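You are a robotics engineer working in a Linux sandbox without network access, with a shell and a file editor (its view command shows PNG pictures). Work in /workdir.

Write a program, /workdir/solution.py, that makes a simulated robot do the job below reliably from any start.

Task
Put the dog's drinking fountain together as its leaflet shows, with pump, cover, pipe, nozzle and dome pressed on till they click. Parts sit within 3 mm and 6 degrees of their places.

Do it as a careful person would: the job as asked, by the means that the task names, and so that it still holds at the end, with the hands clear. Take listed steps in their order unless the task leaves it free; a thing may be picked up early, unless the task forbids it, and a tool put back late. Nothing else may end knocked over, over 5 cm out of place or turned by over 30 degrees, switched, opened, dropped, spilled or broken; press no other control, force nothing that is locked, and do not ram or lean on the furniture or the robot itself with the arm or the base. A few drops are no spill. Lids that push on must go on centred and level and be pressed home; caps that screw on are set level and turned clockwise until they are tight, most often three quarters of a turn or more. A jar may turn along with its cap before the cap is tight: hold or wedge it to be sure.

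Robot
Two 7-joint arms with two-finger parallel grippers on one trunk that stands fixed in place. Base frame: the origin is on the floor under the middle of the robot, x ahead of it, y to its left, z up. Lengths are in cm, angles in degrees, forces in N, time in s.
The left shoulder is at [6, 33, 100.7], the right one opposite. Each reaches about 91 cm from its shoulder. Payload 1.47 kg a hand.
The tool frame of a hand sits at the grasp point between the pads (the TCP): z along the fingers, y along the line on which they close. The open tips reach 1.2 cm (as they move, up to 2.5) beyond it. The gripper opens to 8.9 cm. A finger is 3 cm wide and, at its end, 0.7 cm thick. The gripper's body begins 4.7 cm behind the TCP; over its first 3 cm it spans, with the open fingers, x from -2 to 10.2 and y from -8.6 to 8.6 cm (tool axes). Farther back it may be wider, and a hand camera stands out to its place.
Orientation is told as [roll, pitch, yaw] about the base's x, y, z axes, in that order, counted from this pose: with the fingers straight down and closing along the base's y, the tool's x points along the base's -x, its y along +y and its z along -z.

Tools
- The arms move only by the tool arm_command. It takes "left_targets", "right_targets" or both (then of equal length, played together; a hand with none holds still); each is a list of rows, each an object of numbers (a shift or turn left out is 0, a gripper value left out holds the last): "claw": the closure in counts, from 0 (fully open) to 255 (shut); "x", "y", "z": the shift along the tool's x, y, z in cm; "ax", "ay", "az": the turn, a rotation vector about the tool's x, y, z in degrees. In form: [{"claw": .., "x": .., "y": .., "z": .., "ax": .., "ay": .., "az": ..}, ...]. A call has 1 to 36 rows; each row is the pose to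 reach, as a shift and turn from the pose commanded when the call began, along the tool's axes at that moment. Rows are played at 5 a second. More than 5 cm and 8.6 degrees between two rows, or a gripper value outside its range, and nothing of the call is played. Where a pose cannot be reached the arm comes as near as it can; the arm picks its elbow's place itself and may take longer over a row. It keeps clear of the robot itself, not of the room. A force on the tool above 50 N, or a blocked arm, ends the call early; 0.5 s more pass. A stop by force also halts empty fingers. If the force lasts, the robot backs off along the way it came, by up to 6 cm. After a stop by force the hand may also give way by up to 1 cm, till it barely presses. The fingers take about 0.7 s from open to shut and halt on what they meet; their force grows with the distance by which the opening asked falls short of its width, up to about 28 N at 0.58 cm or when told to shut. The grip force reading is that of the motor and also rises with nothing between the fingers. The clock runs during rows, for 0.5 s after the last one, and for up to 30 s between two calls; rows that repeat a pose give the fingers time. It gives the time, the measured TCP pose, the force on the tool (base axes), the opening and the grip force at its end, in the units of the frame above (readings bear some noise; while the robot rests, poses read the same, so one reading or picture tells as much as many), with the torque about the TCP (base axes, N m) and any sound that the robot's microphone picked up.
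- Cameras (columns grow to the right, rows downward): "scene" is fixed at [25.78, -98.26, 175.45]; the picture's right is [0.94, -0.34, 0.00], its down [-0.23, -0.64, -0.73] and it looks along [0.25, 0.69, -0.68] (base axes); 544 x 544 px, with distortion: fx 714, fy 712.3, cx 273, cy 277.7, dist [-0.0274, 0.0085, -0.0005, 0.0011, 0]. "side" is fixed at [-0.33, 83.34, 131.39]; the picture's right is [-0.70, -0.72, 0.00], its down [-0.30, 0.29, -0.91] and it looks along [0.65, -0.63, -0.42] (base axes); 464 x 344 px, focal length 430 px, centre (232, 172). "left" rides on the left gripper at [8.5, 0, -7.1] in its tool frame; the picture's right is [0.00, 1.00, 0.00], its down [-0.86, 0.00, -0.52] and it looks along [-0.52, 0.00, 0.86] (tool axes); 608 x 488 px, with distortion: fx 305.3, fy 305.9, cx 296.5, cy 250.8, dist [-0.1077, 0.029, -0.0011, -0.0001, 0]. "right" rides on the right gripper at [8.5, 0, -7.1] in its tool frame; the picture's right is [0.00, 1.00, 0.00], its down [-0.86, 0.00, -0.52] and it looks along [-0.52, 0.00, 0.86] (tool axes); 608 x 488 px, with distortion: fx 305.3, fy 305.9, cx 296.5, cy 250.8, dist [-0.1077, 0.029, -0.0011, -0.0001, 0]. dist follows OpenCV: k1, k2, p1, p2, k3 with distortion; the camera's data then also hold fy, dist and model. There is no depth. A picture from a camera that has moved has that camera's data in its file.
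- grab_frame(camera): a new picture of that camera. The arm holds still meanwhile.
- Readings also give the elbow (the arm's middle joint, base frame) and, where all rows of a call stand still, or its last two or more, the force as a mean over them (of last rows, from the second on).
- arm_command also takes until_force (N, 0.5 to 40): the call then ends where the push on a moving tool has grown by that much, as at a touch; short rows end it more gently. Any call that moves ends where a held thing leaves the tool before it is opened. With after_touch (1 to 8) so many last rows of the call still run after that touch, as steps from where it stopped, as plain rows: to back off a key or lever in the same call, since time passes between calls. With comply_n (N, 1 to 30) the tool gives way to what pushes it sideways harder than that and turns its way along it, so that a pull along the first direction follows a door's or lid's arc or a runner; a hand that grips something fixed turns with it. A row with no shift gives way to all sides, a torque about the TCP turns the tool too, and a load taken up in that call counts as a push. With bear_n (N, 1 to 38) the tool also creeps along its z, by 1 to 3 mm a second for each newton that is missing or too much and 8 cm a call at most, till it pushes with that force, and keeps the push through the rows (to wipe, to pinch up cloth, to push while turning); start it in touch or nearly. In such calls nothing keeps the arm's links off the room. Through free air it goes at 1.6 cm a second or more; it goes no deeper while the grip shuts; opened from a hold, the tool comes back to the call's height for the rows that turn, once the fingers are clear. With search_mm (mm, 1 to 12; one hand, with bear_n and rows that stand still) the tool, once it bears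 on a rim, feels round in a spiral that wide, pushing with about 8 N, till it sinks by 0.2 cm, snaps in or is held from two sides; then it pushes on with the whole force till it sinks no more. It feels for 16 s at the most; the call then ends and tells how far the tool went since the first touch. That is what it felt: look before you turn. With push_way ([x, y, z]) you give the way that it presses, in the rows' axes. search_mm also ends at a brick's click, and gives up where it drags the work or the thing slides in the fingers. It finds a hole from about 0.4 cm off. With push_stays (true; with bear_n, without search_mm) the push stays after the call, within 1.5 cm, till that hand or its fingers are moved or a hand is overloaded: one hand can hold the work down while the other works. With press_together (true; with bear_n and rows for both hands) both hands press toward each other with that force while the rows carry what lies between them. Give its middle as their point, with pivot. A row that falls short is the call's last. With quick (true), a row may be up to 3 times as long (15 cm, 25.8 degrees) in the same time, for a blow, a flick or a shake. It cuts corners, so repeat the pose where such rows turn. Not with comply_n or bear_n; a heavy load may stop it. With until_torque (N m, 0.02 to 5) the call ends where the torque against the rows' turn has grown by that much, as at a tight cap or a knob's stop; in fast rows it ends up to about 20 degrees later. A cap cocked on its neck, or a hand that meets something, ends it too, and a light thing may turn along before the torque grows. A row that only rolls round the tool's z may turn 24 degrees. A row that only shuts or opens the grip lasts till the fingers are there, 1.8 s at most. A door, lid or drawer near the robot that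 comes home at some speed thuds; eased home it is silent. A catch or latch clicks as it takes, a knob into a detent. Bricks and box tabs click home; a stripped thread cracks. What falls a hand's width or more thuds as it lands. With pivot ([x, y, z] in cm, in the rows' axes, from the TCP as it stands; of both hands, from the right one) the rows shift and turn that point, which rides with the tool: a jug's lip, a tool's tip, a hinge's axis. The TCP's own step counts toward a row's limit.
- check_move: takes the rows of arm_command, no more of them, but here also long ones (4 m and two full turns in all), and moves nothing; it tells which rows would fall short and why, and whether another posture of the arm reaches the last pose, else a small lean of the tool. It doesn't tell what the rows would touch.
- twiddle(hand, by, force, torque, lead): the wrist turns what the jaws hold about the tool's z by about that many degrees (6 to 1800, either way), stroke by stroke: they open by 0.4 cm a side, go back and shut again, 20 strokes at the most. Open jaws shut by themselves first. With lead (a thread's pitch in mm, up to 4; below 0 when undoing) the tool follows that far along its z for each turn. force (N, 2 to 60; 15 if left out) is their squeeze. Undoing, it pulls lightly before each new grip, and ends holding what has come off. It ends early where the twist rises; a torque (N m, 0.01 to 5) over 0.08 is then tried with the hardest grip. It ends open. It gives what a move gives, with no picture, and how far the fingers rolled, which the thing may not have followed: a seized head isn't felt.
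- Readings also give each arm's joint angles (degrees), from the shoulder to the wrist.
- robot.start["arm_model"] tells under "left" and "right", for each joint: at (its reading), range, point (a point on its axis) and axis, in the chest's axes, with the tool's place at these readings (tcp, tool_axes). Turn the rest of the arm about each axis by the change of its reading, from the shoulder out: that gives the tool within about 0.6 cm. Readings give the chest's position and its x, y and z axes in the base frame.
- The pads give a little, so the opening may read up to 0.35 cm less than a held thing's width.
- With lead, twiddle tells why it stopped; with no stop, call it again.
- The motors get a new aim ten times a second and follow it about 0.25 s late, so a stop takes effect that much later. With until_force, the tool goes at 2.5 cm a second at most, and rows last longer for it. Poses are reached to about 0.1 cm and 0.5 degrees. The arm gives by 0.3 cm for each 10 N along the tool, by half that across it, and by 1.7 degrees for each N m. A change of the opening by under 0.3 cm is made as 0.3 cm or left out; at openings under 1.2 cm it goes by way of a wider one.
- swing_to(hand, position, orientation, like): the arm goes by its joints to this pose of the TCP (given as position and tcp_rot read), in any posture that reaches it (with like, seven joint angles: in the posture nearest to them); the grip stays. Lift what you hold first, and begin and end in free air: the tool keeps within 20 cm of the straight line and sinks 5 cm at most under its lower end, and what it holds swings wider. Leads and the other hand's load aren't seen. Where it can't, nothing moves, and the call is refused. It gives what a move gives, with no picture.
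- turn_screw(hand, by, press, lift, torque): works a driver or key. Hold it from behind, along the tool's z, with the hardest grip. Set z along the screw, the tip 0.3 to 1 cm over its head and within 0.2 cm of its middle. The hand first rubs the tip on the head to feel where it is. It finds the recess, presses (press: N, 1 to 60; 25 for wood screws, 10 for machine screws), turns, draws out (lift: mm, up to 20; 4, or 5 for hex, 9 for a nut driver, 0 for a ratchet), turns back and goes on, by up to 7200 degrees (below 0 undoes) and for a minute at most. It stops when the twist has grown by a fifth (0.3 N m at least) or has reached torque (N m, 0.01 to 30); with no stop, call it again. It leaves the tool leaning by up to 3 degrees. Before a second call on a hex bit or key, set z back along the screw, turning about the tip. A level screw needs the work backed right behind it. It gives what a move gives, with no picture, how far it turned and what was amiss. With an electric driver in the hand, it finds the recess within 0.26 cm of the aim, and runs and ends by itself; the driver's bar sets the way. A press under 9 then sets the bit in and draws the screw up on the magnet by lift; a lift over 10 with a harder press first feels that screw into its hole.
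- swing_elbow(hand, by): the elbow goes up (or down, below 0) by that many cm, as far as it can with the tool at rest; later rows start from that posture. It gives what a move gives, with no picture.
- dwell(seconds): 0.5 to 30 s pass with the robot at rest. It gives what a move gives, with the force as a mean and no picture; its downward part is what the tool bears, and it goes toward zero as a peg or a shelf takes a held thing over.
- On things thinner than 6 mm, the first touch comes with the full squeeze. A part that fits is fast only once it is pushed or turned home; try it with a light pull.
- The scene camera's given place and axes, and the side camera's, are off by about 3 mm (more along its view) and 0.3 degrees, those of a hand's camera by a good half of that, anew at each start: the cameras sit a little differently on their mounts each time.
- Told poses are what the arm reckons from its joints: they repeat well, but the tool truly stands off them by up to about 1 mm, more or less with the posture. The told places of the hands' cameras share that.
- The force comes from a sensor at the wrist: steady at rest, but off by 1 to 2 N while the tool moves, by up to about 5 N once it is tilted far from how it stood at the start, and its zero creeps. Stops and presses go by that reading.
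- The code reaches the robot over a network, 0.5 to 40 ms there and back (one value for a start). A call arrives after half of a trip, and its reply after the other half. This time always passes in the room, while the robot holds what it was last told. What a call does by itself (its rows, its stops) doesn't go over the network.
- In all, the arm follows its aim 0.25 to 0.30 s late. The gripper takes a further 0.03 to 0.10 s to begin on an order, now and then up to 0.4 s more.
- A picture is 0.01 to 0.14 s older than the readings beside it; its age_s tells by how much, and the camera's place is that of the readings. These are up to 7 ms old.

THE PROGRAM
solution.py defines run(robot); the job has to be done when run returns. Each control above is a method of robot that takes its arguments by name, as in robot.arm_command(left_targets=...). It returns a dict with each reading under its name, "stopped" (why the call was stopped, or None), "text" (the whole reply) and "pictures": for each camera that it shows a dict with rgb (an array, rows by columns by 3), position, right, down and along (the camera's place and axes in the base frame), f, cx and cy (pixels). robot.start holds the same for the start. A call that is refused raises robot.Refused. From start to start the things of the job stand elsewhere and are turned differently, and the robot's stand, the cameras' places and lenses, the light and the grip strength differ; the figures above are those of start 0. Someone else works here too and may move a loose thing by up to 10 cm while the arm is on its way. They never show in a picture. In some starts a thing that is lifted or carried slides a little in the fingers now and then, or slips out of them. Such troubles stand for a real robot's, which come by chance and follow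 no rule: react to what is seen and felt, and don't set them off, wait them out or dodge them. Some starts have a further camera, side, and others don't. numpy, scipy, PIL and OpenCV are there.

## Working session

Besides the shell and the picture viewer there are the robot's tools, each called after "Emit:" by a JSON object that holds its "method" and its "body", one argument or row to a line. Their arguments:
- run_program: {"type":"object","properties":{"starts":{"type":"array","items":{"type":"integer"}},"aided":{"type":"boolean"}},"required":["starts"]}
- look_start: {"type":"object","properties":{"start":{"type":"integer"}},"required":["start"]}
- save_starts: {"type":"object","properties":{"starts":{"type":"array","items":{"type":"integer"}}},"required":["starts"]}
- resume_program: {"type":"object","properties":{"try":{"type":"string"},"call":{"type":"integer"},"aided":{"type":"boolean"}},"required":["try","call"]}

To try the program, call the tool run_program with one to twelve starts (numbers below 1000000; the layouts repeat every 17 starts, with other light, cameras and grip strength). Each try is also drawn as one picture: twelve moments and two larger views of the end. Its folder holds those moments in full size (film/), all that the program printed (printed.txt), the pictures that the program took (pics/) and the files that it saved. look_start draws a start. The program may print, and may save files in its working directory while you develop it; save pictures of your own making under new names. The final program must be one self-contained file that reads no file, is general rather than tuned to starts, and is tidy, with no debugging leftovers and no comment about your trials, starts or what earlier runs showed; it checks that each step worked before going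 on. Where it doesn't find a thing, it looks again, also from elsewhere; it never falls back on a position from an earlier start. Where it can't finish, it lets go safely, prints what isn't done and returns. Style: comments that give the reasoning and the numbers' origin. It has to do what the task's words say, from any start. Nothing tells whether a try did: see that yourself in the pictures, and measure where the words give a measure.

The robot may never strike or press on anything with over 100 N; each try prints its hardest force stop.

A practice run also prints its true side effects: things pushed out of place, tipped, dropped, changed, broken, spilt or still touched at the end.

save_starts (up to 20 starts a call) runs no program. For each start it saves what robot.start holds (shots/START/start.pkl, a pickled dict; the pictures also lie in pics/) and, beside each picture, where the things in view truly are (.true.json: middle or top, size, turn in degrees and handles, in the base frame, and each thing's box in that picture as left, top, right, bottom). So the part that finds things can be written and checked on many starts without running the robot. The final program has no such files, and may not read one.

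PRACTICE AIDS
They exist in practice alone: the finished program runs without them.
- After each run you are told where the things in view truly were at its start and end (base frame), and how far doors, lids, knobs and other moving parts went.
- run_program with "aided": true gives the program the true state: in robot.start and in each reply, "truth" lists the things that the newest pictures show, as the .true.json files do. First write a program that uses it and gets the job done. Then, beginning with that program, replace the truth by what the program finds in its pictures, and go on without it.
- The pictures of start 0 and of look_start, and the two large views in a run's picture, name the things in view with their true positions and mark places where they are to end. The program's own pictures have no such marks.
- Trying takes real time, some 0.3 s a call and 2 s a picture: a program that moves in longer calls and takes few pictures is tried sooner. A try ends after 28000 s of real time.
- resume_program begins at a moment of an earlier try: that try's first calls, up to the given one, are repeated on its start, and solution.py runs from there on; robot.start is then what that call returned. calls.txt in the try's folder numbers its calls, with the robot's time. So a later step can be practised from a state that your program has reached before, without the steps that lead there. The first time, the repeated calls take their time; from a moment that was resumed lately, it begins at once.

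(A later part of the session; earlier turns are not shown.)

```bash
cd /workdir; ls; ls src tmp | head -150; wc -l src/*; cat build.sh; cat src/0_head.py src/a_geometry.py src/b_parts.py
```

```text
__pycache__
build.sh
pics
runs
shots
solution.py
src
start0
tmp
src:
0_head.py
a_geometry.py
b_parts.py
c_vision.py
d_scene.py
e_arm.py
f_plan.py
g_job.py

tmp:
a.png
a.txt
b.png
b.txt
cam.py
cases.pkl
data.py
dev.py
dev_old.py
devold.py
drops.pkl
ed.py
kin.py
lib0.py
m1.png
m1.py
m2.png
m2.py
m3.py
measure.py
mkres.py
mont.py
mounts.pkl
o.png
o1.txt
o2.txt
q0.py
q1.py
show.sh
src_ctx6
src_ctx7
src_ctx8
src_ctx9
sub.py
t1.py
t10.py
t11.py
t12.py
t13.py
t14.py
t15.py
t16.py
t17.py
t18.py
t19.py
t2.py
t20.py
t21.py
t22.py
t23.py
t24.py
t25.py
t26.py
t27.py
t28.py
t3.py
t30.py
t31.py
t32.py
t33.py
t34.py
t34_017_start18.pkl
t34_018_start16.pkl
t34_021_start26.pkl
t34_022_start34.pkl
t35.py
t4.py
t40.py
t41.py
t42.py
t43.py
t44.py
t45.py
t46.py
t47.py
t48.py
t49.py
t5.py
t50.py
t51.py
t52.py
t53.py
t54.py
t55.py
t56.py
t57.py
t58.py
t59.py
t6.py
t60.py
t6b.py
t7.py
t70.py
t71.py
t72.py
t73.py
t74.py
t75.py
t76.py
t8.py
t8o.py
t8old.py
t9.py
tomo.py
truth.py
z_bench.py
z_dev.py
z_drop.py
z_fil.py
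z_mini.py
z_res.py
    1 src/0_head.py
  261 src/a_geometry.py
  134 src/b_parts.py
  211 src/c_vision.py
  392 src/d_scene.py
  229 src/e_arm.py
  256 src/f_plan.py
  373 src/g_job.py
 1857 total
#!/bin/sh
cd /workdir
cat src/0_head.py src/[a-y]_*.py > solution.py
[ "$1" = dev ] && cat tmp/z_dev.py >> solution.py
[ "$1" = bench ] && cat tmp/z_dev.py tmp/z_res.py tmp/z_bench.py >> solution.py
[ "$1" = drop ] && cat tmp/z_dev.py tmp/z_drop.py >> solution.py
python3 -m py_compile solution.py
"""Puts the dog's drinking fountain together as its leaflet shows."""
from contextlib import suppress
from dataclasses import dataclass
from functools import cache
from itertools import product

import cv2
import numpy as np
from scipy import ndimage
from scipy.spatial.transform import Rotation

# ---------------------------------------------------------------------------------------------
# Poses are 4 x 4 matrices in the base frame; lengths are in cm and angles in degrees.
# ---------------------------------------------------------------------------------------------

X, Y, Z = np.eye(3)


def shift(*by):
    pose = np.eye(4)
    pose[:3, 3] = by
    return pose


def turn(vector):
    """The rotation about `vector` by its length."""
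    pose = np.eye(4)
    pose[:3, :3] = Rotation.from_rotvec(vector, degrees=True).as_matrix()
    return pose


def raised(pose, by):
    return shift(0, 0, by) @ pose


def place_of(poses):
    return poses[..., :3, 3]


def carry(poses, points):
    moved = points @ poses[..., :3, :3].swapaxes(-1, -2)
    return moved + (place_of(poses) if poses.ndim == 2 else place_of(poses)[..., None, :])


def inverse(pose):
    return np.linalg.inv(pose)


def rotation_of(pose):
    return Rotation.from_matrix(pose[:3, :3]).as_rotvec(degrees=True)


def length(vectors):
    return np.linalg.norm(vectors, axis=-1)


def unit(vectors):
    return vectors / np.maximum(length(vectors), 1e-9)[..., None]


def apart(a, b):
    """The level distance between two places."""
    return length(np.asarray(a)[..., :2] - np.asarray(b)[..., :2])


def gap(a, b):
    """The distance and the angle between two poses."""
    return np.array([length(place_of(a) - place_of(b)), length(rotation_of(inverse(a) @ b))])


def nearest(poses, pose):
    return poses[np.abs(poses - pose).sum((1, 2)).argmin()]


def lattice(span, step, *axes):
    """Shifts of up to `span` along the given axes."""
    steps = np.arange(-round(span / step), round(span / step) + 1) * step
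    return np.array(list(product(steps, repeat=len(axes)))) @ np.array(axes)


def bearing(vectors):
    return np.degrees(np.arctan2(vectors[..., 1], vectors[..., 0]))


def heading(angle):
    return np.array([np.cos(np.radians(angle)), np.sin(np.radians(angle)), 0.0])


def wrap(angle, period=360):
    return (angle + period / 2) % period - period / 2


def angle_between(a, b):
    return np.degrees(np.arccos(np.clip(unit(a) @ unit(b), -1, 1)))


def tipping(a, b):
    """The smallest rotation that takes direction a to direction b."""
    return turn(unit(np.cross(a, b)) * angle_between(a, b))


def arc(radius, first, last, count):
    return [tuple(radius * heading(a)[:2]) for a in np.linspace(first, last, count)]


def rounded(width, depth, radius):
    """The outline of a rectangle about the origin, with rounded corners."""
    inner = np.array([width, depth]) / 2 - radius
    return [tuple(inner * np.sign(heading(a + 45)[:2]) + point)
            for a in range(0, 360, 90) for point in arc(radius, a, a + 90, 4)]


# ---------------------------------------------------------------------------------------------
# Solids. Each tells what lies inside it, which edges an eye sees on it, and points of its skin.
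# ---------------------------------------------------------------------------------------------

class Outline:
    """A counter-clockwise polygon from which a solid is swept."""
    CELL = 0.02

    def __init__(self, corners):
        self.corners = np.array(corners, float)
        self.sides = np.roll(self.corners, -1, 0) - self.corners
        self.normals = unit(self.sides)[:, ::-1] * [1, -1]
        before, after = unit(np.roll(self.sides, 1, 0)), unit(self.sides)
        self.bends = np.degrees(np.arctan2(before[:, 0] * after[:, 1] - before[:, 1] * after[:, 0],
                                           (before * after).sum(1)))
        self.origin = self.corners.min(0) - 5 * self.CELL
        cells = np.round((self.corners - self.origin) / self.CELL).astype(np.int32)
        filled = cv2.fillPoly(np.zeros(cells.max(0)[::-1] + 5, np.uint8), [cells], 1)
        # Shrunk a little, so that a line of sight may graze the solid.
        self.filled = cv2.erode(filled, np.ones((5, 5), np.uint8)) > 0

    def holds(self, a, b):
        rows, columns = self.filled.shape
        return self.filled[np.clip(((b - self.origin[1]) / self.CELL + 0.5).astype(int), 0, rows - 1),
                           np.clip(((a - self.origin[0]) / self.CELL + 0.5).astype(int), 0, columns - 1)]

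    def walk(self, step):
        """Points along the outline, and the side that each lies on."""
        counts = np.ceil(length(self.sides) / step).astype(int)
        side = np.repeat(np.arange(len(counts)), counts)
        share = np.concatenate([(np.arange(n) + 0.5) / n for n in counts])
        return self.corners[side] + share[:, None] * self.sides[side], side


class Solid:
    """Its ridges are rows of: point, direction, and the normals of the two faces that meet."""
    STEP = 0.3

    def edges(self, eye):
        """Points and directions of the edges that face the eye, and which are contours."""
        points, directions, first, second = self.ridges.transpose(1, 0, 2)
        facing = [((eye - points) * normals).sum(1) > 0 for normals in (first, second)]
        contour = facing[0] != facing[1]
        shown = contour | facing[0] & ((first * second).sum(1) < 0.82)
        return points[shown], directions[shown], contour[shown]


class Lathe(Solid):
    """An outline of (radius, height) corners swept round the z axis. A third number is a corner's chamfer."""

    def __init__(self, *corners):
        points = np.array([corner[:2] for corner in corners], float)
        self.outline = outline = Outline([
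            points[k] + unit(points[(k + side) % len(points)] - points[k]) * sum(corner[2:])
            for k, corner in enumerate(corners) for side in (-1, 1)[:len(corner) - 1]])
        self.ridges = np.concatenate([
            np.stack([self.ring(corner, radius), self.ring(None, radius),
                      self.ring(outline.normals[k - 1], radius), self.ring(outline.normals[k], radius)], 1)
            for k, corner in enumerate(outline.corners) for radius in corner[:1]
            if radius > 0 and outline.bends[k] > 0])
        points, side = outline.walk(self.STEP)
        self.skin, self.normals = (
            np.concatenate([self.ring(v, r) for v, r in zip(vectors, points[:, 0]) if r > 0])
            for vectors in (points, outline.normals[side]))
        steep = (outline.normals[side, 0] > 0.1) & (points[:, 0] > 0)
        self.walls = points[steep], unit(outline.sides)[side[steep]], outline.normals[side[steep]]

    def ring(self, vector, radius):
        """A (radial, upward) vector, or the tangent, at even steps round a circle."""
        count = max(24, int(2 * np.pi * radius / self.STEP))
        angles = np.arange(count) * 2 * np.pi / count
        return self.swept((1, 0), angles + np.pi / 2) if vector is None else self.swept(vector, angles)

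    @staticmethod
    def swept(vector, angles):
        radial, upward = np.transpose(vector)
        return np.stack([radial * np.cos(angles), radial * np.sin(angles), upward + 0 * angles], 1)

    def holds(self, points):
        return self.outline.holds(np.hypot(points[..., 0], points[..., 1]), points[..., 2])

    def edges(self, eye):
        """Adds the lines along which the sight grazes the round walls."""
        points, sides, normals = self.walls
        cosine = (points[:, 0] - normals[:, 1] / normals[:, 0] * (eye[2] - points[:, 1])) / (length(eye[:2]) + 1e-6)
        grazed = np.abs(cosine) < 1
        found = [super().edges(eye)]
        for sign in (-1, 1):
            angles = np.radians(bearing(eye)) + sign * np.arccos(cosine[grazed])
            found.append((self.swept(points[grazed], angles), self.swept(sides[grazed], angles), grazed[grazed]))
        return tuple(np.concatenate(column) for column in zip(*found))


class Prism(Solid):
    """An outline of (x, y) corners drawn up from one height to another."""

    def __init__(self, corners, bottom, top):
        self.outline = outline = Outline(corners)
        self.bottom, self.top = bottom, top
        points, side = outline.walk(self.STEP)
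        normals, directions = (np.c_[v, np.zeros(len(v))] for v in (outline.normals, unit(outline.sides)))
        heights = np.arange(bottom + self.STEP / 2, top, self.STEP)
        grid = np.mgrid[tuple(slice(low + self.STEP / 2, high, self.STEP) for low, high in
                              zip(outline.corners.min(0), outline.corners.max(0)))].reshape(2, -1).T
        ends = ((bottom, -Z), (top, Z))
        self.ridges = np.array(
            [[(*p, z), directions[k], normals[k], up] for z, up in ends for p, k in zip(points, side)]
            + [[(*outline.corners[k], z), Z, normals[k - 1], normals[k]]
               for k in np.flatnonzero(outline.bends > 0) for z in heights])
        self.skin, self.normals = np.array(
            [[(*p, z), up] for z, up in ends for p in grid[outline.holds(*grid.T)]]
            + [[(*p, z), normals[k]] for z in heights for p, k in zip(points, side)]).transpose(1, 0, 2)

    def holds(self, points):
        return (self.outline.holds(points[..., 0], points[..., 1])
                & (points[..., 2] > self.bottom + 0.04) & (points[..., 2] < self.top - 0.04))


def tube(inner, outer, bottom, top, *chamfer):
    return Lathe((inner, bottom), (outer, bottom, *chamfer), (outer, top, *chamfer), (inner, top))


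class Body:
    """Solids that move as one. Its own frame has the origin under its foot and z up."""

    def __init__(self, *solids):
        self.solids = solids
        # Shuffled, so that the first few points stand for all.
        skin = np.concatenate([np.c_[solid.skin, solid.normals] for solid in solids])
        self.skin, self.normals = np.hsplit(np.random.default_rng(0).permutation(skin), 2)
        self.corners = np.concatenate([s.ridges[:, 0] for s in solids])
        self.height = self.corners[:, 2].max()
        self.radius = length(self.corners[:, :2]).max()
        self.middle = (self.corners.min(0) + self.corners.max(0)) / 2
        self.reach = length(self.corners - self.middle).max()

    def edges(self, eye):
        return tuple(np.concatenate(column) for column in zip(*(s.edges(eye) for s in self.solids)))

    def hides(self, points, eye):
        """Which points the body hides from the eye: the sight lines are followed through it."""
        ways = unit(eye - points)
        abreast = ((self.middle - points) * ways).sum(1)
        passing = (length(points + abreast[:, None] * ways - self.middle) < self.reach) & (abreast > -self.reach)
        steps = np.maximum(abreast[passing, None] + np.arange(-self.reach, self.reach, 0.15), 0.1)
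        samples = points[passing, None] + steps[..., None] * ways[passing, None]
        hidden = np.zeros(len(points), bool)
        for solid in self.solids:
            hidden[passing] |= solid.holds(samples).any(1)
        return hidden


# ---------------------------------------------------------------------------------------------
# The fountain's parts. All sizes are those of the product, as measured on the parts themselves.
# ---------------------------------------------------------------------------------------------

@dataclass(frozen=True, eq=False)
class Kind:
    name: str
    colour: str
    body: Body
    seat: float = 0.0       # height of its foot over the basin's foot when it is in place
    entry: float = 0.0      # how far it travels along what guides it before it is home
    drop: float = 0.0       # how much of that it may slide by itself, where the hand has no room to follow
    clicks: bool = False
    give: float = 0.0       # how far it yields to a light touch of about 2 N
    squeeze: float = 0.8    # how far under its width the fingers are told to close; 0.6 gives their full force
    wall: tuple = ()        # the round wall that the fingers take: radius, bottom and top
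    face: tuple = ()        # where the fingertips press it home: their opening, and the point between them
    repeat: int = 0         # it looks the same after this turn about its axis; 0 for round things
    reversible: bool = False
    leans: tuple = ()       # the angles of its axis from the vertical when it rests on its side
    rolls: tuple = (0,)     # the turns about its own axis to be told apart when it does so
    clarity: float = 1.0    # how well its edges show, against those of a plain ring
    holes: float = 0.0      # the share of it through which, or mirrored in which, the table can show


def bar(first, last, width, angle, bottom, top):
    """A thin upright wall along a radius."""
    along, across = heading(angle)[:2], heading(angle + 90)[:2] * width / 2
    return Prism([first * along - across, last * along - across, last * along + across, first * along + across],
                 bottom, top)


BASIN = Kind("basin", "blue", Body(
    Lathe((0, 0), (8.6, 0), (10.28, 6.13), (9.9, 6.25), (8.3, 0.6), (0, 0.6)),
    Lathe((1.75, 0.3), (2.6, 0.3), (2.6, 1.6, 0.15), (1.75, 1.6, 0.15))))
STAND_TOP = 0.8
STAND = Kind("peg stand", "pale", Body(
    Prism(rounded(19, 7, 1.0), 0, STAND_TOP), Lathe((0, 0.4), (0.5, 0.4), (0.5, 3.8), (0, 3.8))), repeat=180)
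PUMP = Kind("pump", "black", Body(
    Lathe((0, 0), (1.7, 0, 0.1), (1.7, 2.55), (1.4, 2.55), (1.4, 3.2, 0.12), (0.73, 3.2, 0.12), (0.73, 1.5), (0, 1.5))),
    seat=0.6, entry=1.0, clicks=True, wall=(1.7, 0, 2.5), face=(1.4, 3.2 * Z), leans=(90,))
IMPELLER = Kind("impeller", "pale", Body(
    Lathe((0, 0), (0.68, 0, 0.1), (0.68, 1.6), (1.1, 1.6), (1.1, 1.85), (0, 1.85)),
    *(bar(-1.1, 1.1, 0.18, angle, 1.75, 2.5) for angle in (0, 60, 120))),
    seat=2.2, entry=1.6, drop=0.6, wall=(1.1, 1.2, 2.5), face=(0, 2.5 * Z), repeat=60, leans=(77,),
    rolls=(0, 20, 40), clarity=0.5)
COVER = Kind("pump cover", "green", Body(
    Lathe((1.45, 0), (1.7, 0), (1.7, 2.0, 0.13), (0.58, 2.0), (0.58, 3.2, 0.12), (0.39, 3.2), (0.39, 1.7), (1.45, 1.7))),
    seat=3.2, entry=0.6, clicks=True, wall=(1.7, 0, 2.0), face=(0, 3.2 * Z), leans=(90, 132), clarity=0.85)
FOAM = Kind("foam sleeve", "yellow", Body(tube(1.75, 2.6, 0, 3.4, 0.2)),
            seat=1.6, entry=3.6, drop=3.6, give=0.5, wall=(2.6, 0, 3.4), face=(3.9, 3.4 * Z), reversible=True,
            leans=(90,))
PIPE = Kind("riser pipe", "pale", Body(tube(0.62, 0.9, 0, 8.6, 0.1)),
            seat=5.2, entry=1.2, clicks=True, wall=(0.9, 0, 8.6), face=(0.7, 8.6 * Z), reversible=True, leans=(90,),
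            clarity=0.85)
TOWER = Kind("slotted tower", "pale", Body(tube(2.7, 3.0, 0, 8.0)),
             seat=0.6, entry=4.4, drop=0.7, wall=(3.0, 0, 8.0), face=(5.0, 8.0 * Z), reversible=True, leans=(90,))
HOLDER = Kind("filter holder", "teal", Body(
    Lathe((0.95, 0.8), (2.3, 0.8), (2.3, 0), (2.6, 0), (2.6, 0.8), (5.76, 0.8, 0.15), (5.76, 3.0), (5.48, 3.0),
          (5.48, 1.1), (1.33, 1.1), (1.33, 3.0, 0.1), (0.95, 3.0)),
    bar(1.15, 5.65, 0.3, 0, 0.95, 2.8), bar(1.15, 5.65, 0.3, 180, 0.95, 2.8)),
    seat=7.8, entry=5.2, wall=(1.33, 1.1, 3.0), face=(3.6, 1.1 * Z), repeat=180)
# A filter is held on its slanting arc, where the full force would squeeze it out of the fingers.
FILTER = Kind("charcoal filter", "black", Body(
    Prism(arc(5.36, 3, 177, 25) + arc(1.57, 169.7, 10.3, 9), 0, 1.63)),
    seat=8.9, entry=1.9, drop=1.55, squeeze=0.4, face=(0, 3.2 * Y + 1.7 * Z), repeat=360, reversible=True,
    leans=(90,), rolls=(90, 270), clarity=0.85)
PLATE = Kind("steel plate", "pale", Body(
    Lathe((0.95, 0.8), (5.9, 0.8), (5.9, 0), (6.2, 0), (6.2, 1.1, 0.15), (1.5, 1.1), (1.5, 2.4, 0.1), (0.95, 2.4))),
    seat=10.0, entry=3.0, wall=(1.5, 1.1, 2.4), face=(4.0, 1.1 * Z), holes=0.45)
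NOZZLE = Kind("nozzle", "orange", Body(
    Lathe((0.93, 0, 0.12), (1.3, 0), (1.3, 2.2, 0.13), (0.6, 2.2), (0.6, 3.2, 0.12), (0, 3.2), (0, 1.2), (0.93, 1.2))),
    seat=12.6, entry=1.2, clicks=True, wall=(1.3, 0, 2.2), face=(0, 3.2 * Z), leans=(90, 125), clarity=0.75)
DOME = Kind("dome", "pale", Body(
    Lathe((0.63, 0), (2.4, 0), (2.4, 1.0), (2.25, 1.4), (1.8, 1.75), (1.0, 2.0), (0, 2.1), (0, 1.1), (0.63, 1.1))),
    seat=14.8, entry=1.0, clicks=True, wall=(2.4, 0, 1.0), face=(0, 2.1 * Z))

# The leaflet's steps 2 to 12; step 1 is the basin, which already stands on the table.
ORDER = (PUMP, IMPELLER, COVER, FOAM, PIPE, TOWER, HOLDER, FILTER, FILTER, PLATE, NOZZLE, DOME)


def width_of(kind):
    """What the fingers close on. A filter is taken from its straight face to its arc, 1.6 cm beside its middle."""
    return 2 * kind.wall[0] if kind.wall else 4.8


@dataclass(eq=False)
class Thing:
    kind: Kind
    pose: np.ndarray
    score: float = 0.0
    perched: bool = False   # it has stuck above its seat or leans on the fountain, so nothing level bears it

    @property
    def middle(self):
        return carry(self.pose, self.kind.body.middle)

    @property
    def axis(self):
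        return self.pose[:3, 2]


# ---------------------------------------------------------------------------------------------
# The hand, in its tool frame; outlines as measured on the gripper.
# ---------------------------------------------------------------------------------------------

SHOULDER = np.array([6, 33, 100.7])     # the left one
WIDEST = 8.88
PAD_WIDTH, PAD_LENGTH, PAD_CORNER = 3.1, 4.0, 0.5
PAD = Body(Prism(np.array(rounded(PAD_WIDTH, PAD_LENGTH, PAD_CORNER)) - [0, PAD_LENGTH / 2], 0.2, 0.72),
           Prism(np.array(rounded(2.9, 3.75, 0.35)) - [0, PAD_LENGTH / 2], 0.02, 0.2))
LINKS = Body(Prism([(0.7, -0.9), (0.7, -4.2), (1.35, -4.2), (1.35, -0.9)], -0.95, 0.95),
             Prism([(0.2, -4.0), (0.0, -5.5), (0.2, -7.2), (1.7, -7.2), (1.7, -4.0)], -1.5, 1.5),
             Prism([(1.6, -4.2), (1.6, -7.2), (3.2, -8.8), (4.2, -7.9), (4.2, -6.7)], -0.8, 0.8))
PALM = Body(Prism([(-1.9, -4.7), (-2.0, -7.7), (-3.8, -14), (-3.8, -17), (3.8, -17), (3.8, -14), (2.4, -4.7)], -3.8, 3.8),
            Prism([(-1.7, -4.7), (-1.9, -12), (2.4, -12), (2.1, -4.7)], -5.3, 5.3),
            Prism([(-5.8, -8.1), (-5.8, -12.5), (-3, -12.5), (-3, -8.1)], -1.9, 1.9))
CAMERA = Body(Prism([(9.3, -6.6), (7.4, -7.8), (3.6, -12), (3.6, -13), (9.2, -10.3), (11.2, -8.9)], -1.5, 1.5))
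FLANGE = Body(tube(0, 4.5, -28, -17))
CAMERA_PLACE = np.array([8.5, 0, -7.1])


def tip_of(opening):
    """How far the fingertips reach beyond the TCP: the fingers swing on links."""
    return float(np.interp(opening, [0, 0.8, 1.9, 3.7, 5.4, 7.2, 8.9], [2.44, 2.47, 2.5, 2.43, 2.18, 1.79, 1.2]))


def hand_bodies(opening):
    """The hand's bodies with their poses: first the two pads, last the camera."""
    fingers = [turn(Z * angle) @ shift(0, -opening / 2, tip_of(opening)) @ turn(X * 90) for angle in (0, 180)]
    return ([(PAD, pose) for pose in fingers] + [(LINKS, pose @ turn(Y * -90)) for pose in fingers]
            + [(PALM, turn(X * 90)), (CAMERA, turn(X * 90))])
```

```bash
cd /workdir; cat src/d_scene.py
```

```text
# ---------------------------------------------------------------------------------------------
# What is known of the table and the things on it.
# ---------------------------------------------------------------------------------------------

CELL = 0.25
GRID = np.moveaxis(np.mgrid[25:120:CELL, -90:90:CELL], 0, -1)   # the map: all that the arms reach
# A true match scores 0.5 to 0.9 from nearby and a chance match up to 0.4. So a new thing has to do well,
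# while one that is expected only has to do fairly.
SURE, FAIR = 0.45, 0.3


def cells(points):
    index = np.round((points[..., :2] - GRID[0, 0]) / CELL).astype(int)
    return tuple(np.moveaxis(np.clip(index, 0, np.array(GRID.shape[:2]) - 1), -1, 0))


def cover(points):
    """The map cells within the outline of some points."""
    corners = cv2.convexHull(np.stack(cells(points)[::-1], 1).astype(np.int32))
    return cv2.fillConvexPoly(np.zeros(GRID.shape[:2], np.uint8), corners, 1) > 0


def room_in(mask):
    """For each map cell of a mask, the distance to the mask's border."""
    return cv2.distanceTransform(mask.astype(np.uint8), cv2.DIST_L2, cv2.DIST_MASK_PRECISE) * CELL


def wide_part(mask, radius):
    """What a disc of that radius can sweep within a mask."""
    return room_in(room_in(mask) < radius) < radius


def widened(heights, margin):
    return cv2.dilate(heights, cv2.getStructuringElement(cv2.MORPH_ELLIPSE, (2 * round(margin / CELL) + 1,) * 2))


def resting(kind, lean, roll=0):
    """The pose of a kind that rests at height 0 with its middle over the origin and its axis leaning to +x."""
    pose = turn(Y * lean) @ turn(Z * roll) @ shift(*-kind.body.middle)
    return raised(pose, -carry(pose, kind.body.corners)[:, 2].min())


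def postures(kind, leans):
    return [resting(kind, lean, roll) for lean in leans for roll in (kind.rolls if lean % 180 else [0])]


def lean_of(thing):
    return angle_between(thing.axis, Z)


def is_lying(thing):
    return 25 < lean_of(thing) < 155


def facing_skin(picture, body, pose):
    """Some points on the side of a body that is turned to the camera."""
    eye, skin, normals = carry(inverse(pose), picture.eye), body.skin[:300], body.normals[:300]
    return carry(pose, skin[(unit(eye - skin) * normals).sum(1) > 0.35])


def rate(thing, pictures, others=()):
    """How well the pictures bear a thing out (0 to about 0.8), and the most of it that one could show."""
    scores, shares = [], []
    for picture in pictures:
        sight = Sight(picture, thing.kind.body, thing.pose, others)
        skin = facing_skin(picture, thing.kind.body, thing.pose)
        pixels = picture.project(skin[picture.shows(skin, others)])
        seen = picture.sample(picture.open_view, pixels).sum()
        painted = picture.sample(picture.colours[thing.kind.colour], pixels).sum() / seen if seen > 3 else 1.0
        # Bores and shade hide up to 40 % of a part's paint.
        scores.append(sight.match(thing.pose, np.zeros((1, 3)), 0.6)[0] * min(1, painted / 0.6) / thing.kind.clarity)
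        shares.append(sight.share)
    return np.average(scores, weights=np.square(shares) + 1e-6), max(shares)


def hold_in(picture, load):
    """The part in the fingers as a picture shows it, with its pose in the tool frame."""
    body, tool = load.kind.body, picture.tool
    if load.kind is FOAM:
        tool = tool @ np.diag([1, min(1, (picture.opening + 0.1) / width_of(FOAM)), 1, 1])     # squeezed oval
    pose = tool @ load.pose
    # Where it shows as expected, its distance is known better from how it was taken than from its size,
    # and so is the lean of a small part: 1 degree moves its edges by less than a pixel.
    kept, free = (Thing(load.kind, refine([(body, pose)], [picture], [0.1, 0.1, 0, lean, lean, lean],
                                          axes=picture.axes.T) @ pose) for lean in (1.0 * (body.reach > 4), 2.0))
    kept.score = rate(kept, [picture])[0]
    trials = [kept]
    if kept.score < FAIR or length(kept.middle - carry(pose, body.middle)) > 0.15 or gap(free.pose, pose)[1] > 4:
        # It has slid between the pads, or swung about them.
        tip = tool @ shift(0, 0, 1.7)
        for angle in range(-24, 25, 8):
            slid = tip @ turn(Y * angle) @ inverse(tip) @ pose
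            slid = align([(body, slid)], [picture], lattice(1.0, 0.08, tool[:3, 0], tool[:3, 2])) @ slid
            slid = refine([(body, slid)], [picture], [0.2, 0.05, 0.2, 1, 5, 1], axes=tool[:3, :3]) @ slid
            trials.append(Thing(load.kind, slid, rate(Thing(load.kind, slid), [picture])[0] - 0.05))
    if load.kind is FILTER:
        # Its arc can creep out from under the pad, which turns it in its own plane.
        turns = []
        for angle in range(-12, 13, 4):
            crept = pose @ turn(Z * angle)
            crept = align([(body, crept)], [picture], lattice(0.8, 0.08, *pose[:3, :2].T)) @ crept
            crept = refine([(body, crept)], [picture], [0.3, 0.3, 0.2, 2, 2, 5], spans=(8, 5, 3, 2)) @ crept
            turns.append(Thing(FILTER, crept, rate(Thing(FILTER, crept), [picture])[0]))
        crept = max(turns, key=lambda thing: thing.score)
        trials += [crept] * int(gap(crept.pose, kept.pose)[1] > 2)
    best = max(trials, key=lambda thing: thing.score)
    return Thing(load.kind, inverse(tool) @ best.pose, best.score)


def guesses(kind, posture, picture, area, floors, patience):
    """Tries a kind in every turn at every place where the picture shows its colour."""
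    body, lean = kind.body, round(angle_between(posture[:3, 2], Z))
    period = kind.repeat if lean % 180 == 0 else 180 if kind.reversible and lean == 90 else 360
    # The turns are so close that no point of it is more than 0.35 cm from where it is in one of them.
    count = max(1, int(np.ceil(np.radians(period) * body.reach / 0.7)))
    poses = [turn(Z * period * k / count) @ posture for k in range(count)]
    pixel = (picture.eye[2] - floors.min()) / picture.focal[0]
    painted = picture.colours[kind.colour] * picture.spare
    solid = np.maximum(painted, 0.8 * (picture.open_view - picture.colours["table"]) * picture.spare)

    stride = 2 if body.radius > 5 else 1
    places = GRID[::stride, ::stride][area[::stride, ::stride]]
    places = np.c_[places, floors[cells(places)]]
    nearby = cv2.blur(painted, (int(2 * body.radius / pixel) + 1,) * 2)
    places = places[picture.sample(nearby, picture.project(places + carry(poses[0], body.middle))) > 0.15]

    # First by outline, which is cheap: filled inside and clear around. Within a tile a thing looks the same.
    tiles = np.unique(np.floor((places - floors.min() * Z) / (6 * stride)), axis=0, return_inverse=True)[1].ravel()
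    trials = []
    for tile in np.unique(tiles):
        centre = places[tiles == tile].mean(0)
        shifts = places[tiles == tile] - centre
        moves = picture.project(centre + carry(poses[0], body.middle) + shifts)
        moves = (moves - moves.mean(0))[:, None]
        for pose in poses:
            pose = shift(*centre) @ pose
            inside = picture.project(facing_skin(picture, body, pose))
            rim = cv2.convexHull(picture.project(carry(pose, body.corners[::3])).astype(np.float32))[:, 0]
            rim = rim + unit(rim - rim.mean(0)) * 0.7 / pixel
            filled = picture.sample(solid, inside[:30] + moves).mean(1)
            fit = np.where(filled > 0.65, filled - 0.3 * picture.sample(solid, rim[::2] + moves).mean(1), 0)
            if fit.max() > 0:
                trials.append((fit.max(), pose, shifts[fit > fit.max() - 0.15]))

    # Then by edges. An outline says less of a small thing, so more of its trials go on.
    for _, pose, shifts in sorted(trials, key=lambda trial: -trial[0])[:int(patience * (4 + 500 / body.reach ** 2))]:
        sight = Sight(picture, body, pose)
        scores = sight.match(pose, shifts, max(0.6, round(0.3 * stride / pixel) / 2)) * min(1, 1.5 * sight.share)
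        yield Thing(kind, shift(*shifts[scores.argmax()]) @ pose, scores.max())


class Scene:
    def __init__(self, level):
        self.level = level                              # the table's height
        self.loose = []                                 # things that lie about
        self.stack = []                                 # the basin and what has been fitted, in order
        self.leads = {}                                 # for a missing kind, the places worth a closer look
        self.doubted = []                               # what was thought to be there, and did not bear that out
        self.tumbled = {NOZZLE}                         # the kinds that need not be upright; the nozzle is laid out so
        self.bare = np.zeros(GRID.shape[:2], bool)      # where the table's top has been seen, or a part on it

    def of_kind(self, kind):
        return [thing for thing in self.loose if thing.kind is kind]

    def bodies(self, without=()):
        return [(thing.kind.body, thing.pose) for thing in self.stack + self.loose if thing not in without]

    def map_table(self, pictures):
        points = np.dstack([GRID, np.full(self.bare.shape, self.level)])
        for picture in pictures:
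            plain = picture.colours["table"] * (length(picture.edge_field(1.0)) < 0.45)
            self.bare |= wide_part(picture.sample(plain, picture.project(points)) > 0.9, 1.5)

    def top(self):
        """The table's extent. Floor and paper can have its colour, but an edge parts them from it."""
        pieces, _ = ndimage.label(wide_part(self.bare, 1.5))
        return cover(GRID[pieces == pieces[cells(self.stack[0].middle)] if self.stack else pieces > 0])

    def foreign(self, radius=2.0):
        """Where something wide stands that is no known part (the leaflet, a plant), or nothing was seen.

        A patch that the table's top surrounds is shade or a part, unless it is wider than those are.
        """
        unknown = wide_part(np.maximum.accumulate(self.top(), 0) & ~self.bare, radius)
        pieces, _ = ndimage.label(unknown)
        return unknown & np.isin(pieces, pieces[-1]) | wide_part(unknown, 6)

    def heights(self, things, with_foreign=False):
        """The height of what stands on each map cell, widened by a cell; 0 where nothing does."""
        heights = np.zeros(self.bare.shape, np.float32)
        if with_foreign and self.stack:
            # The leaflet leans back by 26 degrees and is 28 cm high; 15 degrees are counted on.
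            foreign = self.foreign()
            heights[:] = foreign * (self.level + np.minimum(4 + np.cumsum(foreign, 0) * CELL * 3.7, 28))
        for thing in things:
            points = carry(thing.pose, np.r_[thing.kind.body.skin, thing.kind.body.corners])
            np.maximum.at(heights, cells(points), points[:, 2])
        return widened(heights, CELL)

    def floors(self, without=None):
        """The height of what a part could rest on."""
        return np.maximum(self.heights([t for t in self.stack + self.of_kind(STAND) if t is not without]), self.level)

    def account(self, pictures):
        """Marks what the known things explain, so that nothing else is seen into it."""
        for picture in pictures:
            claimed = np.zeros(picture.spare.shape, np.uint8)
            for thing in self.stack + self.loose:
                mask = picture.silhouette(thing.kind.body, thing.pose)
                if not (thing.kind is STAND or thing in self.stack and thing.kind.body.radius > 5):
                    claimed |= mask
                elif mask.any():
                    # Other things may rest on these, so only their edges are theirs.
                    points = Sight(picture, thing.kind.body, thing.pose).points
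                    for pixel in picture.project(carry(thing.pose, points[length(points[:, :2]) > 1])):
                        cv2.circle(claimed, pixel.round().astype(int), 2, 1, -1)
            picture.spare = 1 - cv2.dilate(claimed, np.ones((3, 3))).astype(np.float32)

    def settle(self, thing, pictures, height=0.4):
        """Fits a roughly placed thing to the pictures and gives its score; None if they can't show it."""
        others = self.bodies(without=[thing] + self.of_kind(STAND))
        lean = 8 if (is_lying(thing) or thing.perched) and height else 0
        freedom = [1, 1, height, lean, lean, 20 if is_lying(thing) or thing.kind.repeat else 0]
        thing.pose = refine([(thing.kind.body, thing.pose)], pictures, freedom, others, (4, 2.5, 2)) @ thing.pose
        thing.score, share = rate(thing, pictures, others)
        return thing.score if share > 0.5 else None

    def rested(self, thing):
        """A thing's pose when it is let down on what lies under it: a picture tells its height and lean poorly."""
        pose = thing.pose
        if thing.perched:
            return pose
        for lean in thing.kind.leans:
            if abs(lean - lean_of(thing)) < 6.5:
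                level = turn(np.cross(Z, heading(bearing(thing.axis))) * (lean - lean_of(thing)))
                pose = shift(*thing.middle) @ level @ shift(*-thing.middle) @ thing.pose
        points = carry(pose, thing.kind.body.corners)
        foot = points[:, 2].min()
        under = self.floors(without=thing)[cells(points[points[:, 2] < foot + 0.3])]
        under = under[np.abs(under - foot) < 1.5]
        return raised(pose, np.median(under) - foot if len(under) else 0)

    def bareness(self, thing, picture):
        """The share of a thing in whose stead the picture shows the table. A few stray points don't count."""
        skin = facing_skin(picture, thing.kind.body, thing.pose)
        pixels = picture.project(skin[picture.shows(skin, self.bodies(without=[thing] + self.of_kind(STAND)))])
        return (picture.sample(picture.colours["table"], pixels).sum() - 4) / max(len(pixels), 1)

    def shows_gap(self, thing, picture):
        """Blur and rough placing account for an eighth of a thing at the most."""
        return self.bareness(thing, picture) > 0.2 + thing.kind.holes

    def misfit(self, thing, picture):
        """How badly a thing's outline fits: table where it should be, and something else within 12 pixels of it."""
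        away = cv2.distanceTransform(1 - picture.silhouette(thing.kind.body, thing.pose), cv2.DIST_L2, 3)
        unknown = (picture.open_view - picture.colours["table"]) * picture.spare
        return max(0, self.bareness(thing, picture)) + np.average(unknown, weights=(away > 2) * (away < 12) + 1e-9)

    def confirm(self, thing, picture):
        """Fits a known thing to a new picture. False if that shows that the thing isn't there."""
        kind, first, trials = thing.kind, thing.pose, []
        poses = [first]
        if thing.perched:
            # It may hang down on one side.
            poses += [shift(*thing.middle) @ turn(lean * heading(angle)) @ shift(*-thing.middle) @ first
                      for lean in (20, 40) for angle in range(0, 360, 45)]
        elif is_lying(thing):
            # From afar the two ends of a small thing look alike, and so do its ways of resting.
            spot = shift(*thing.middle[:2], carry(first, kind.body.corners)[:, 2].min())
            poses += [spot @ turn(Z * (bearing(thing.axis) + half)) @ posture
                      for half in (0, 180)[:2 - kind.reversible] for posture in postures(kind, (65, *kind.leans))]
            poses += [spot @ turn(Z * angle) @ resting(kind, 0) for angle in range(0, kind.repeat or 1, 20)]
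        for thing.pose in poses:
            pose = self.rested(thing)
            others = self.bodies(without=[thing] + self.of_kind(STAND))
            thing.pose = align([(kind.body, pose)], [picture], lattice(1.0, 0.12, X, Y), others) @ pose
            if is_lying(thing) or thing.perched:
                self.settle(thing, [picture], height=0.2)
            thing.pose = self.rested(thing)
            trials.append((self.settle(thing, [picture], height=0), thing.pose, self.misfit(thing, picture)))
        score, pose, _ = max(trials, key=lambda trial: (trial[0] or 0) - trial[2])
        thing.score, thing.pose = score or 0, pose if score and score > FAIR else first
        return score > FAIR if score is not None else not self.shows_gap(thing, picture)

    def sift(self, picture, target=None):
        """Gives up the loose things that a picture shows to have left, and seeks them in it. Gives those things."""
        gone = [thing for thing in self.loose
                if (thing is target or self.shows_gap(thing, picture)) and not self.confirm(thing, picture)]
        for thing in gone:
            self.doubt(thing)
        for thing in gone:
            self.search(thing.kind, [picture])
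        return gone

    def locate_stack(self, pictures):
        """Fits the fountain to the pictures as one body. False if they don't show it."""
        basin = self.stack[0]
        for span, step, blur in ((1.0, 0.12, 1.5), (12, 0.3, 3.0)):
            motion = align([(BASIN.body, basin.pose)], pictures, lattice(span, step, X, Y), self.bodies([basin]), blur)
            motion = refine([(BASIN.body, motion @ basin.pose)], pictures, [0.5, 0.5, 0, 0, 0, 0],
                            [(thing.kind.body, motion @ thing.pose) for thing in self.stack[1:]]) @ motion
            basin.score, share = rate(Thing(BASIN, motion @ basin.pose), pictures,
                                      [(thing.kind.body, motion @ thing.pose) for thing in self.stack[1:]])
            if basin.score > FAIR:
                break
        else:
            return False
        # The next part goes on the last ones, so they have the last word. The holder may have turned.
        guides = [thing for thing in self.stack if thing.kind is PIPE or thing in self.stack[-2:]]
        guides = guides[len(guides) > 1 and guides[0] is basin:]
        motion = refine([(thing.kind.body, motion @ thing.pose) for thing in guides], pictures,
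                        [0.1, 0.1, 0, 0, 0, 5 * any(thing.kind is HOLDER for thing in guides)],
                        [(thing.kind.body, motion @ thing.pose) for thing in self.stack if thing not in guides]) @ motion
        for thing in self.stack:
            thing.pose = motion @ thing.pose
        return True

    def clashes(self, thing):
        """Whether a thing would take up the room of a known one."""
        for other in self.stack + self.loose:
            if other.kind is BASIN:
                if apart(thing.middle, other.middle) < 2.5:
                    return True
            elif STAND not in (thing.kind, other.kind) and length(thing.middle - other.middle) < 2:
                return True
        return False

    def lose(self, thing):
        (self.loose if thing in self.loose else self.stack).remove(thing)
        self.leads[thing.kind] = [thing.middle]

    def doubt(self, thing):
        self.lose(thing)
        self.doubted.append(thing)

    def bar_for(self, thing):
        """The score that a find needs: more where the like of it has let the hand down before."""
        return SURE + 0.15 * any(old.kind is thing.kind and apart(old.middle, thing.middle) < 2 for old in self.doubted)

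    def finds(self, trials, pictures):
        """Fits guesses to the picture that each came from, then to all. Yields those that hold good, each with a rank."""
        for guess, picture in trials:
            if (self.settle(guess, [picture]) or 0) > FAIR:
                self.hints.append((guess.score, guess.middle))
                if (self.settle(guess, pictures) or 0) > self.bar_for(guess):
                    # A chance match in mid air is lost when the thing is let down.
                    guess.pose = self.rested(guess)
                    if (self.settle(guess, pictures, height=0) or 0) > self.bar_for(guess) - 0.07:
                        yield guess.score - self.misfit(guess, picture), guess

    def search(self, kind, pictures, thorough=True):
        """Looks for one more thing of a kind: in its usual posture, and if thorough in any that it may have got into."""
        def best(choices, area, count):
            trials = [(guess, picture) for posture, floors in choices for picture in pictures
                      for guess in guesses(kind, posture, picture, area, floors, 6 if thorough else 1)
                      if not self.clashes(guess)]
            return sorted(trials, key=lambda trial: -trial[0].score)[:count]

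        tumbled = thorough and kind in self.tumbled
        leans = [*kind.leans, 0] if kind is NOZZLE else [0, *kind.leans]
        leans = leans + [180] * (not kind.reversible and kind not in (BASIN, STAND)) if tumbled else leans[:1]
        # Nothing comes to rest on a peg or a rim.
        floors = widened(-widened(-self.floors(), 1.0), 1.0 + kind.body.reach / 4)
        area = (room_in(self.top()) > 0.5) & (room_in(~self.foreign(kind.body.radius + 2)) > 1)
        area &= apart(np.abs(GRID), SHOULDER) < 88
        self.account(pictures)
        self.hints = []
        trials = [trial for posture in postures(kind, leans) for trial in best([(posture, floors)], area, 8)]
        trials += [(Thing(PIPE, raised(stand.pose, STAND_TOP)), min(pictures, key=lambda p: apart(p.eye, stand.middle)))
                   for stand in self.of_kind(STAND) if kind is PIPE]
        found = list(self.finds(trials, pictures))
        if tumbled and self.stack and kind.body.reach > 3 and not any(thing.score > SURE + 0.1 for _, thing in found):
            # A large part can also lean on the fountain, at any angle and height.
            choices = product(postures(kind, range(20, 90, 15)), self.level + np.arange(0.3, 7, 2)[:, None, None] + 0 * floors)
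            trials = best(choices, area & (apart(GRID, self.stack[0].middle) < 17), 12)
            for guess, _ in trials:
                guess.perched = True
            found += self.finds(trials, pictures)
        for picture in pictures:
            picture.spare = np.ones_like(picture.spare)
        if not found:
            leads = self.leads.setdefault(kind, [])
            for _, place in sorted(self.hints, key=lambda hint: -hint[0]):
                if len(leads) < 4 and all(apart(place, lead) > 8 for lead in leads):
                    leads.append(place)
            return None
        thing = max(found, key=lambda entry: entry[0])[1]
        (self.stack if kind is BASIN else self.loose).append(thing)
        self.bare |= room_in(~cover(carry(thing.pose, kind.body.corners))) < 1
        return thing
```

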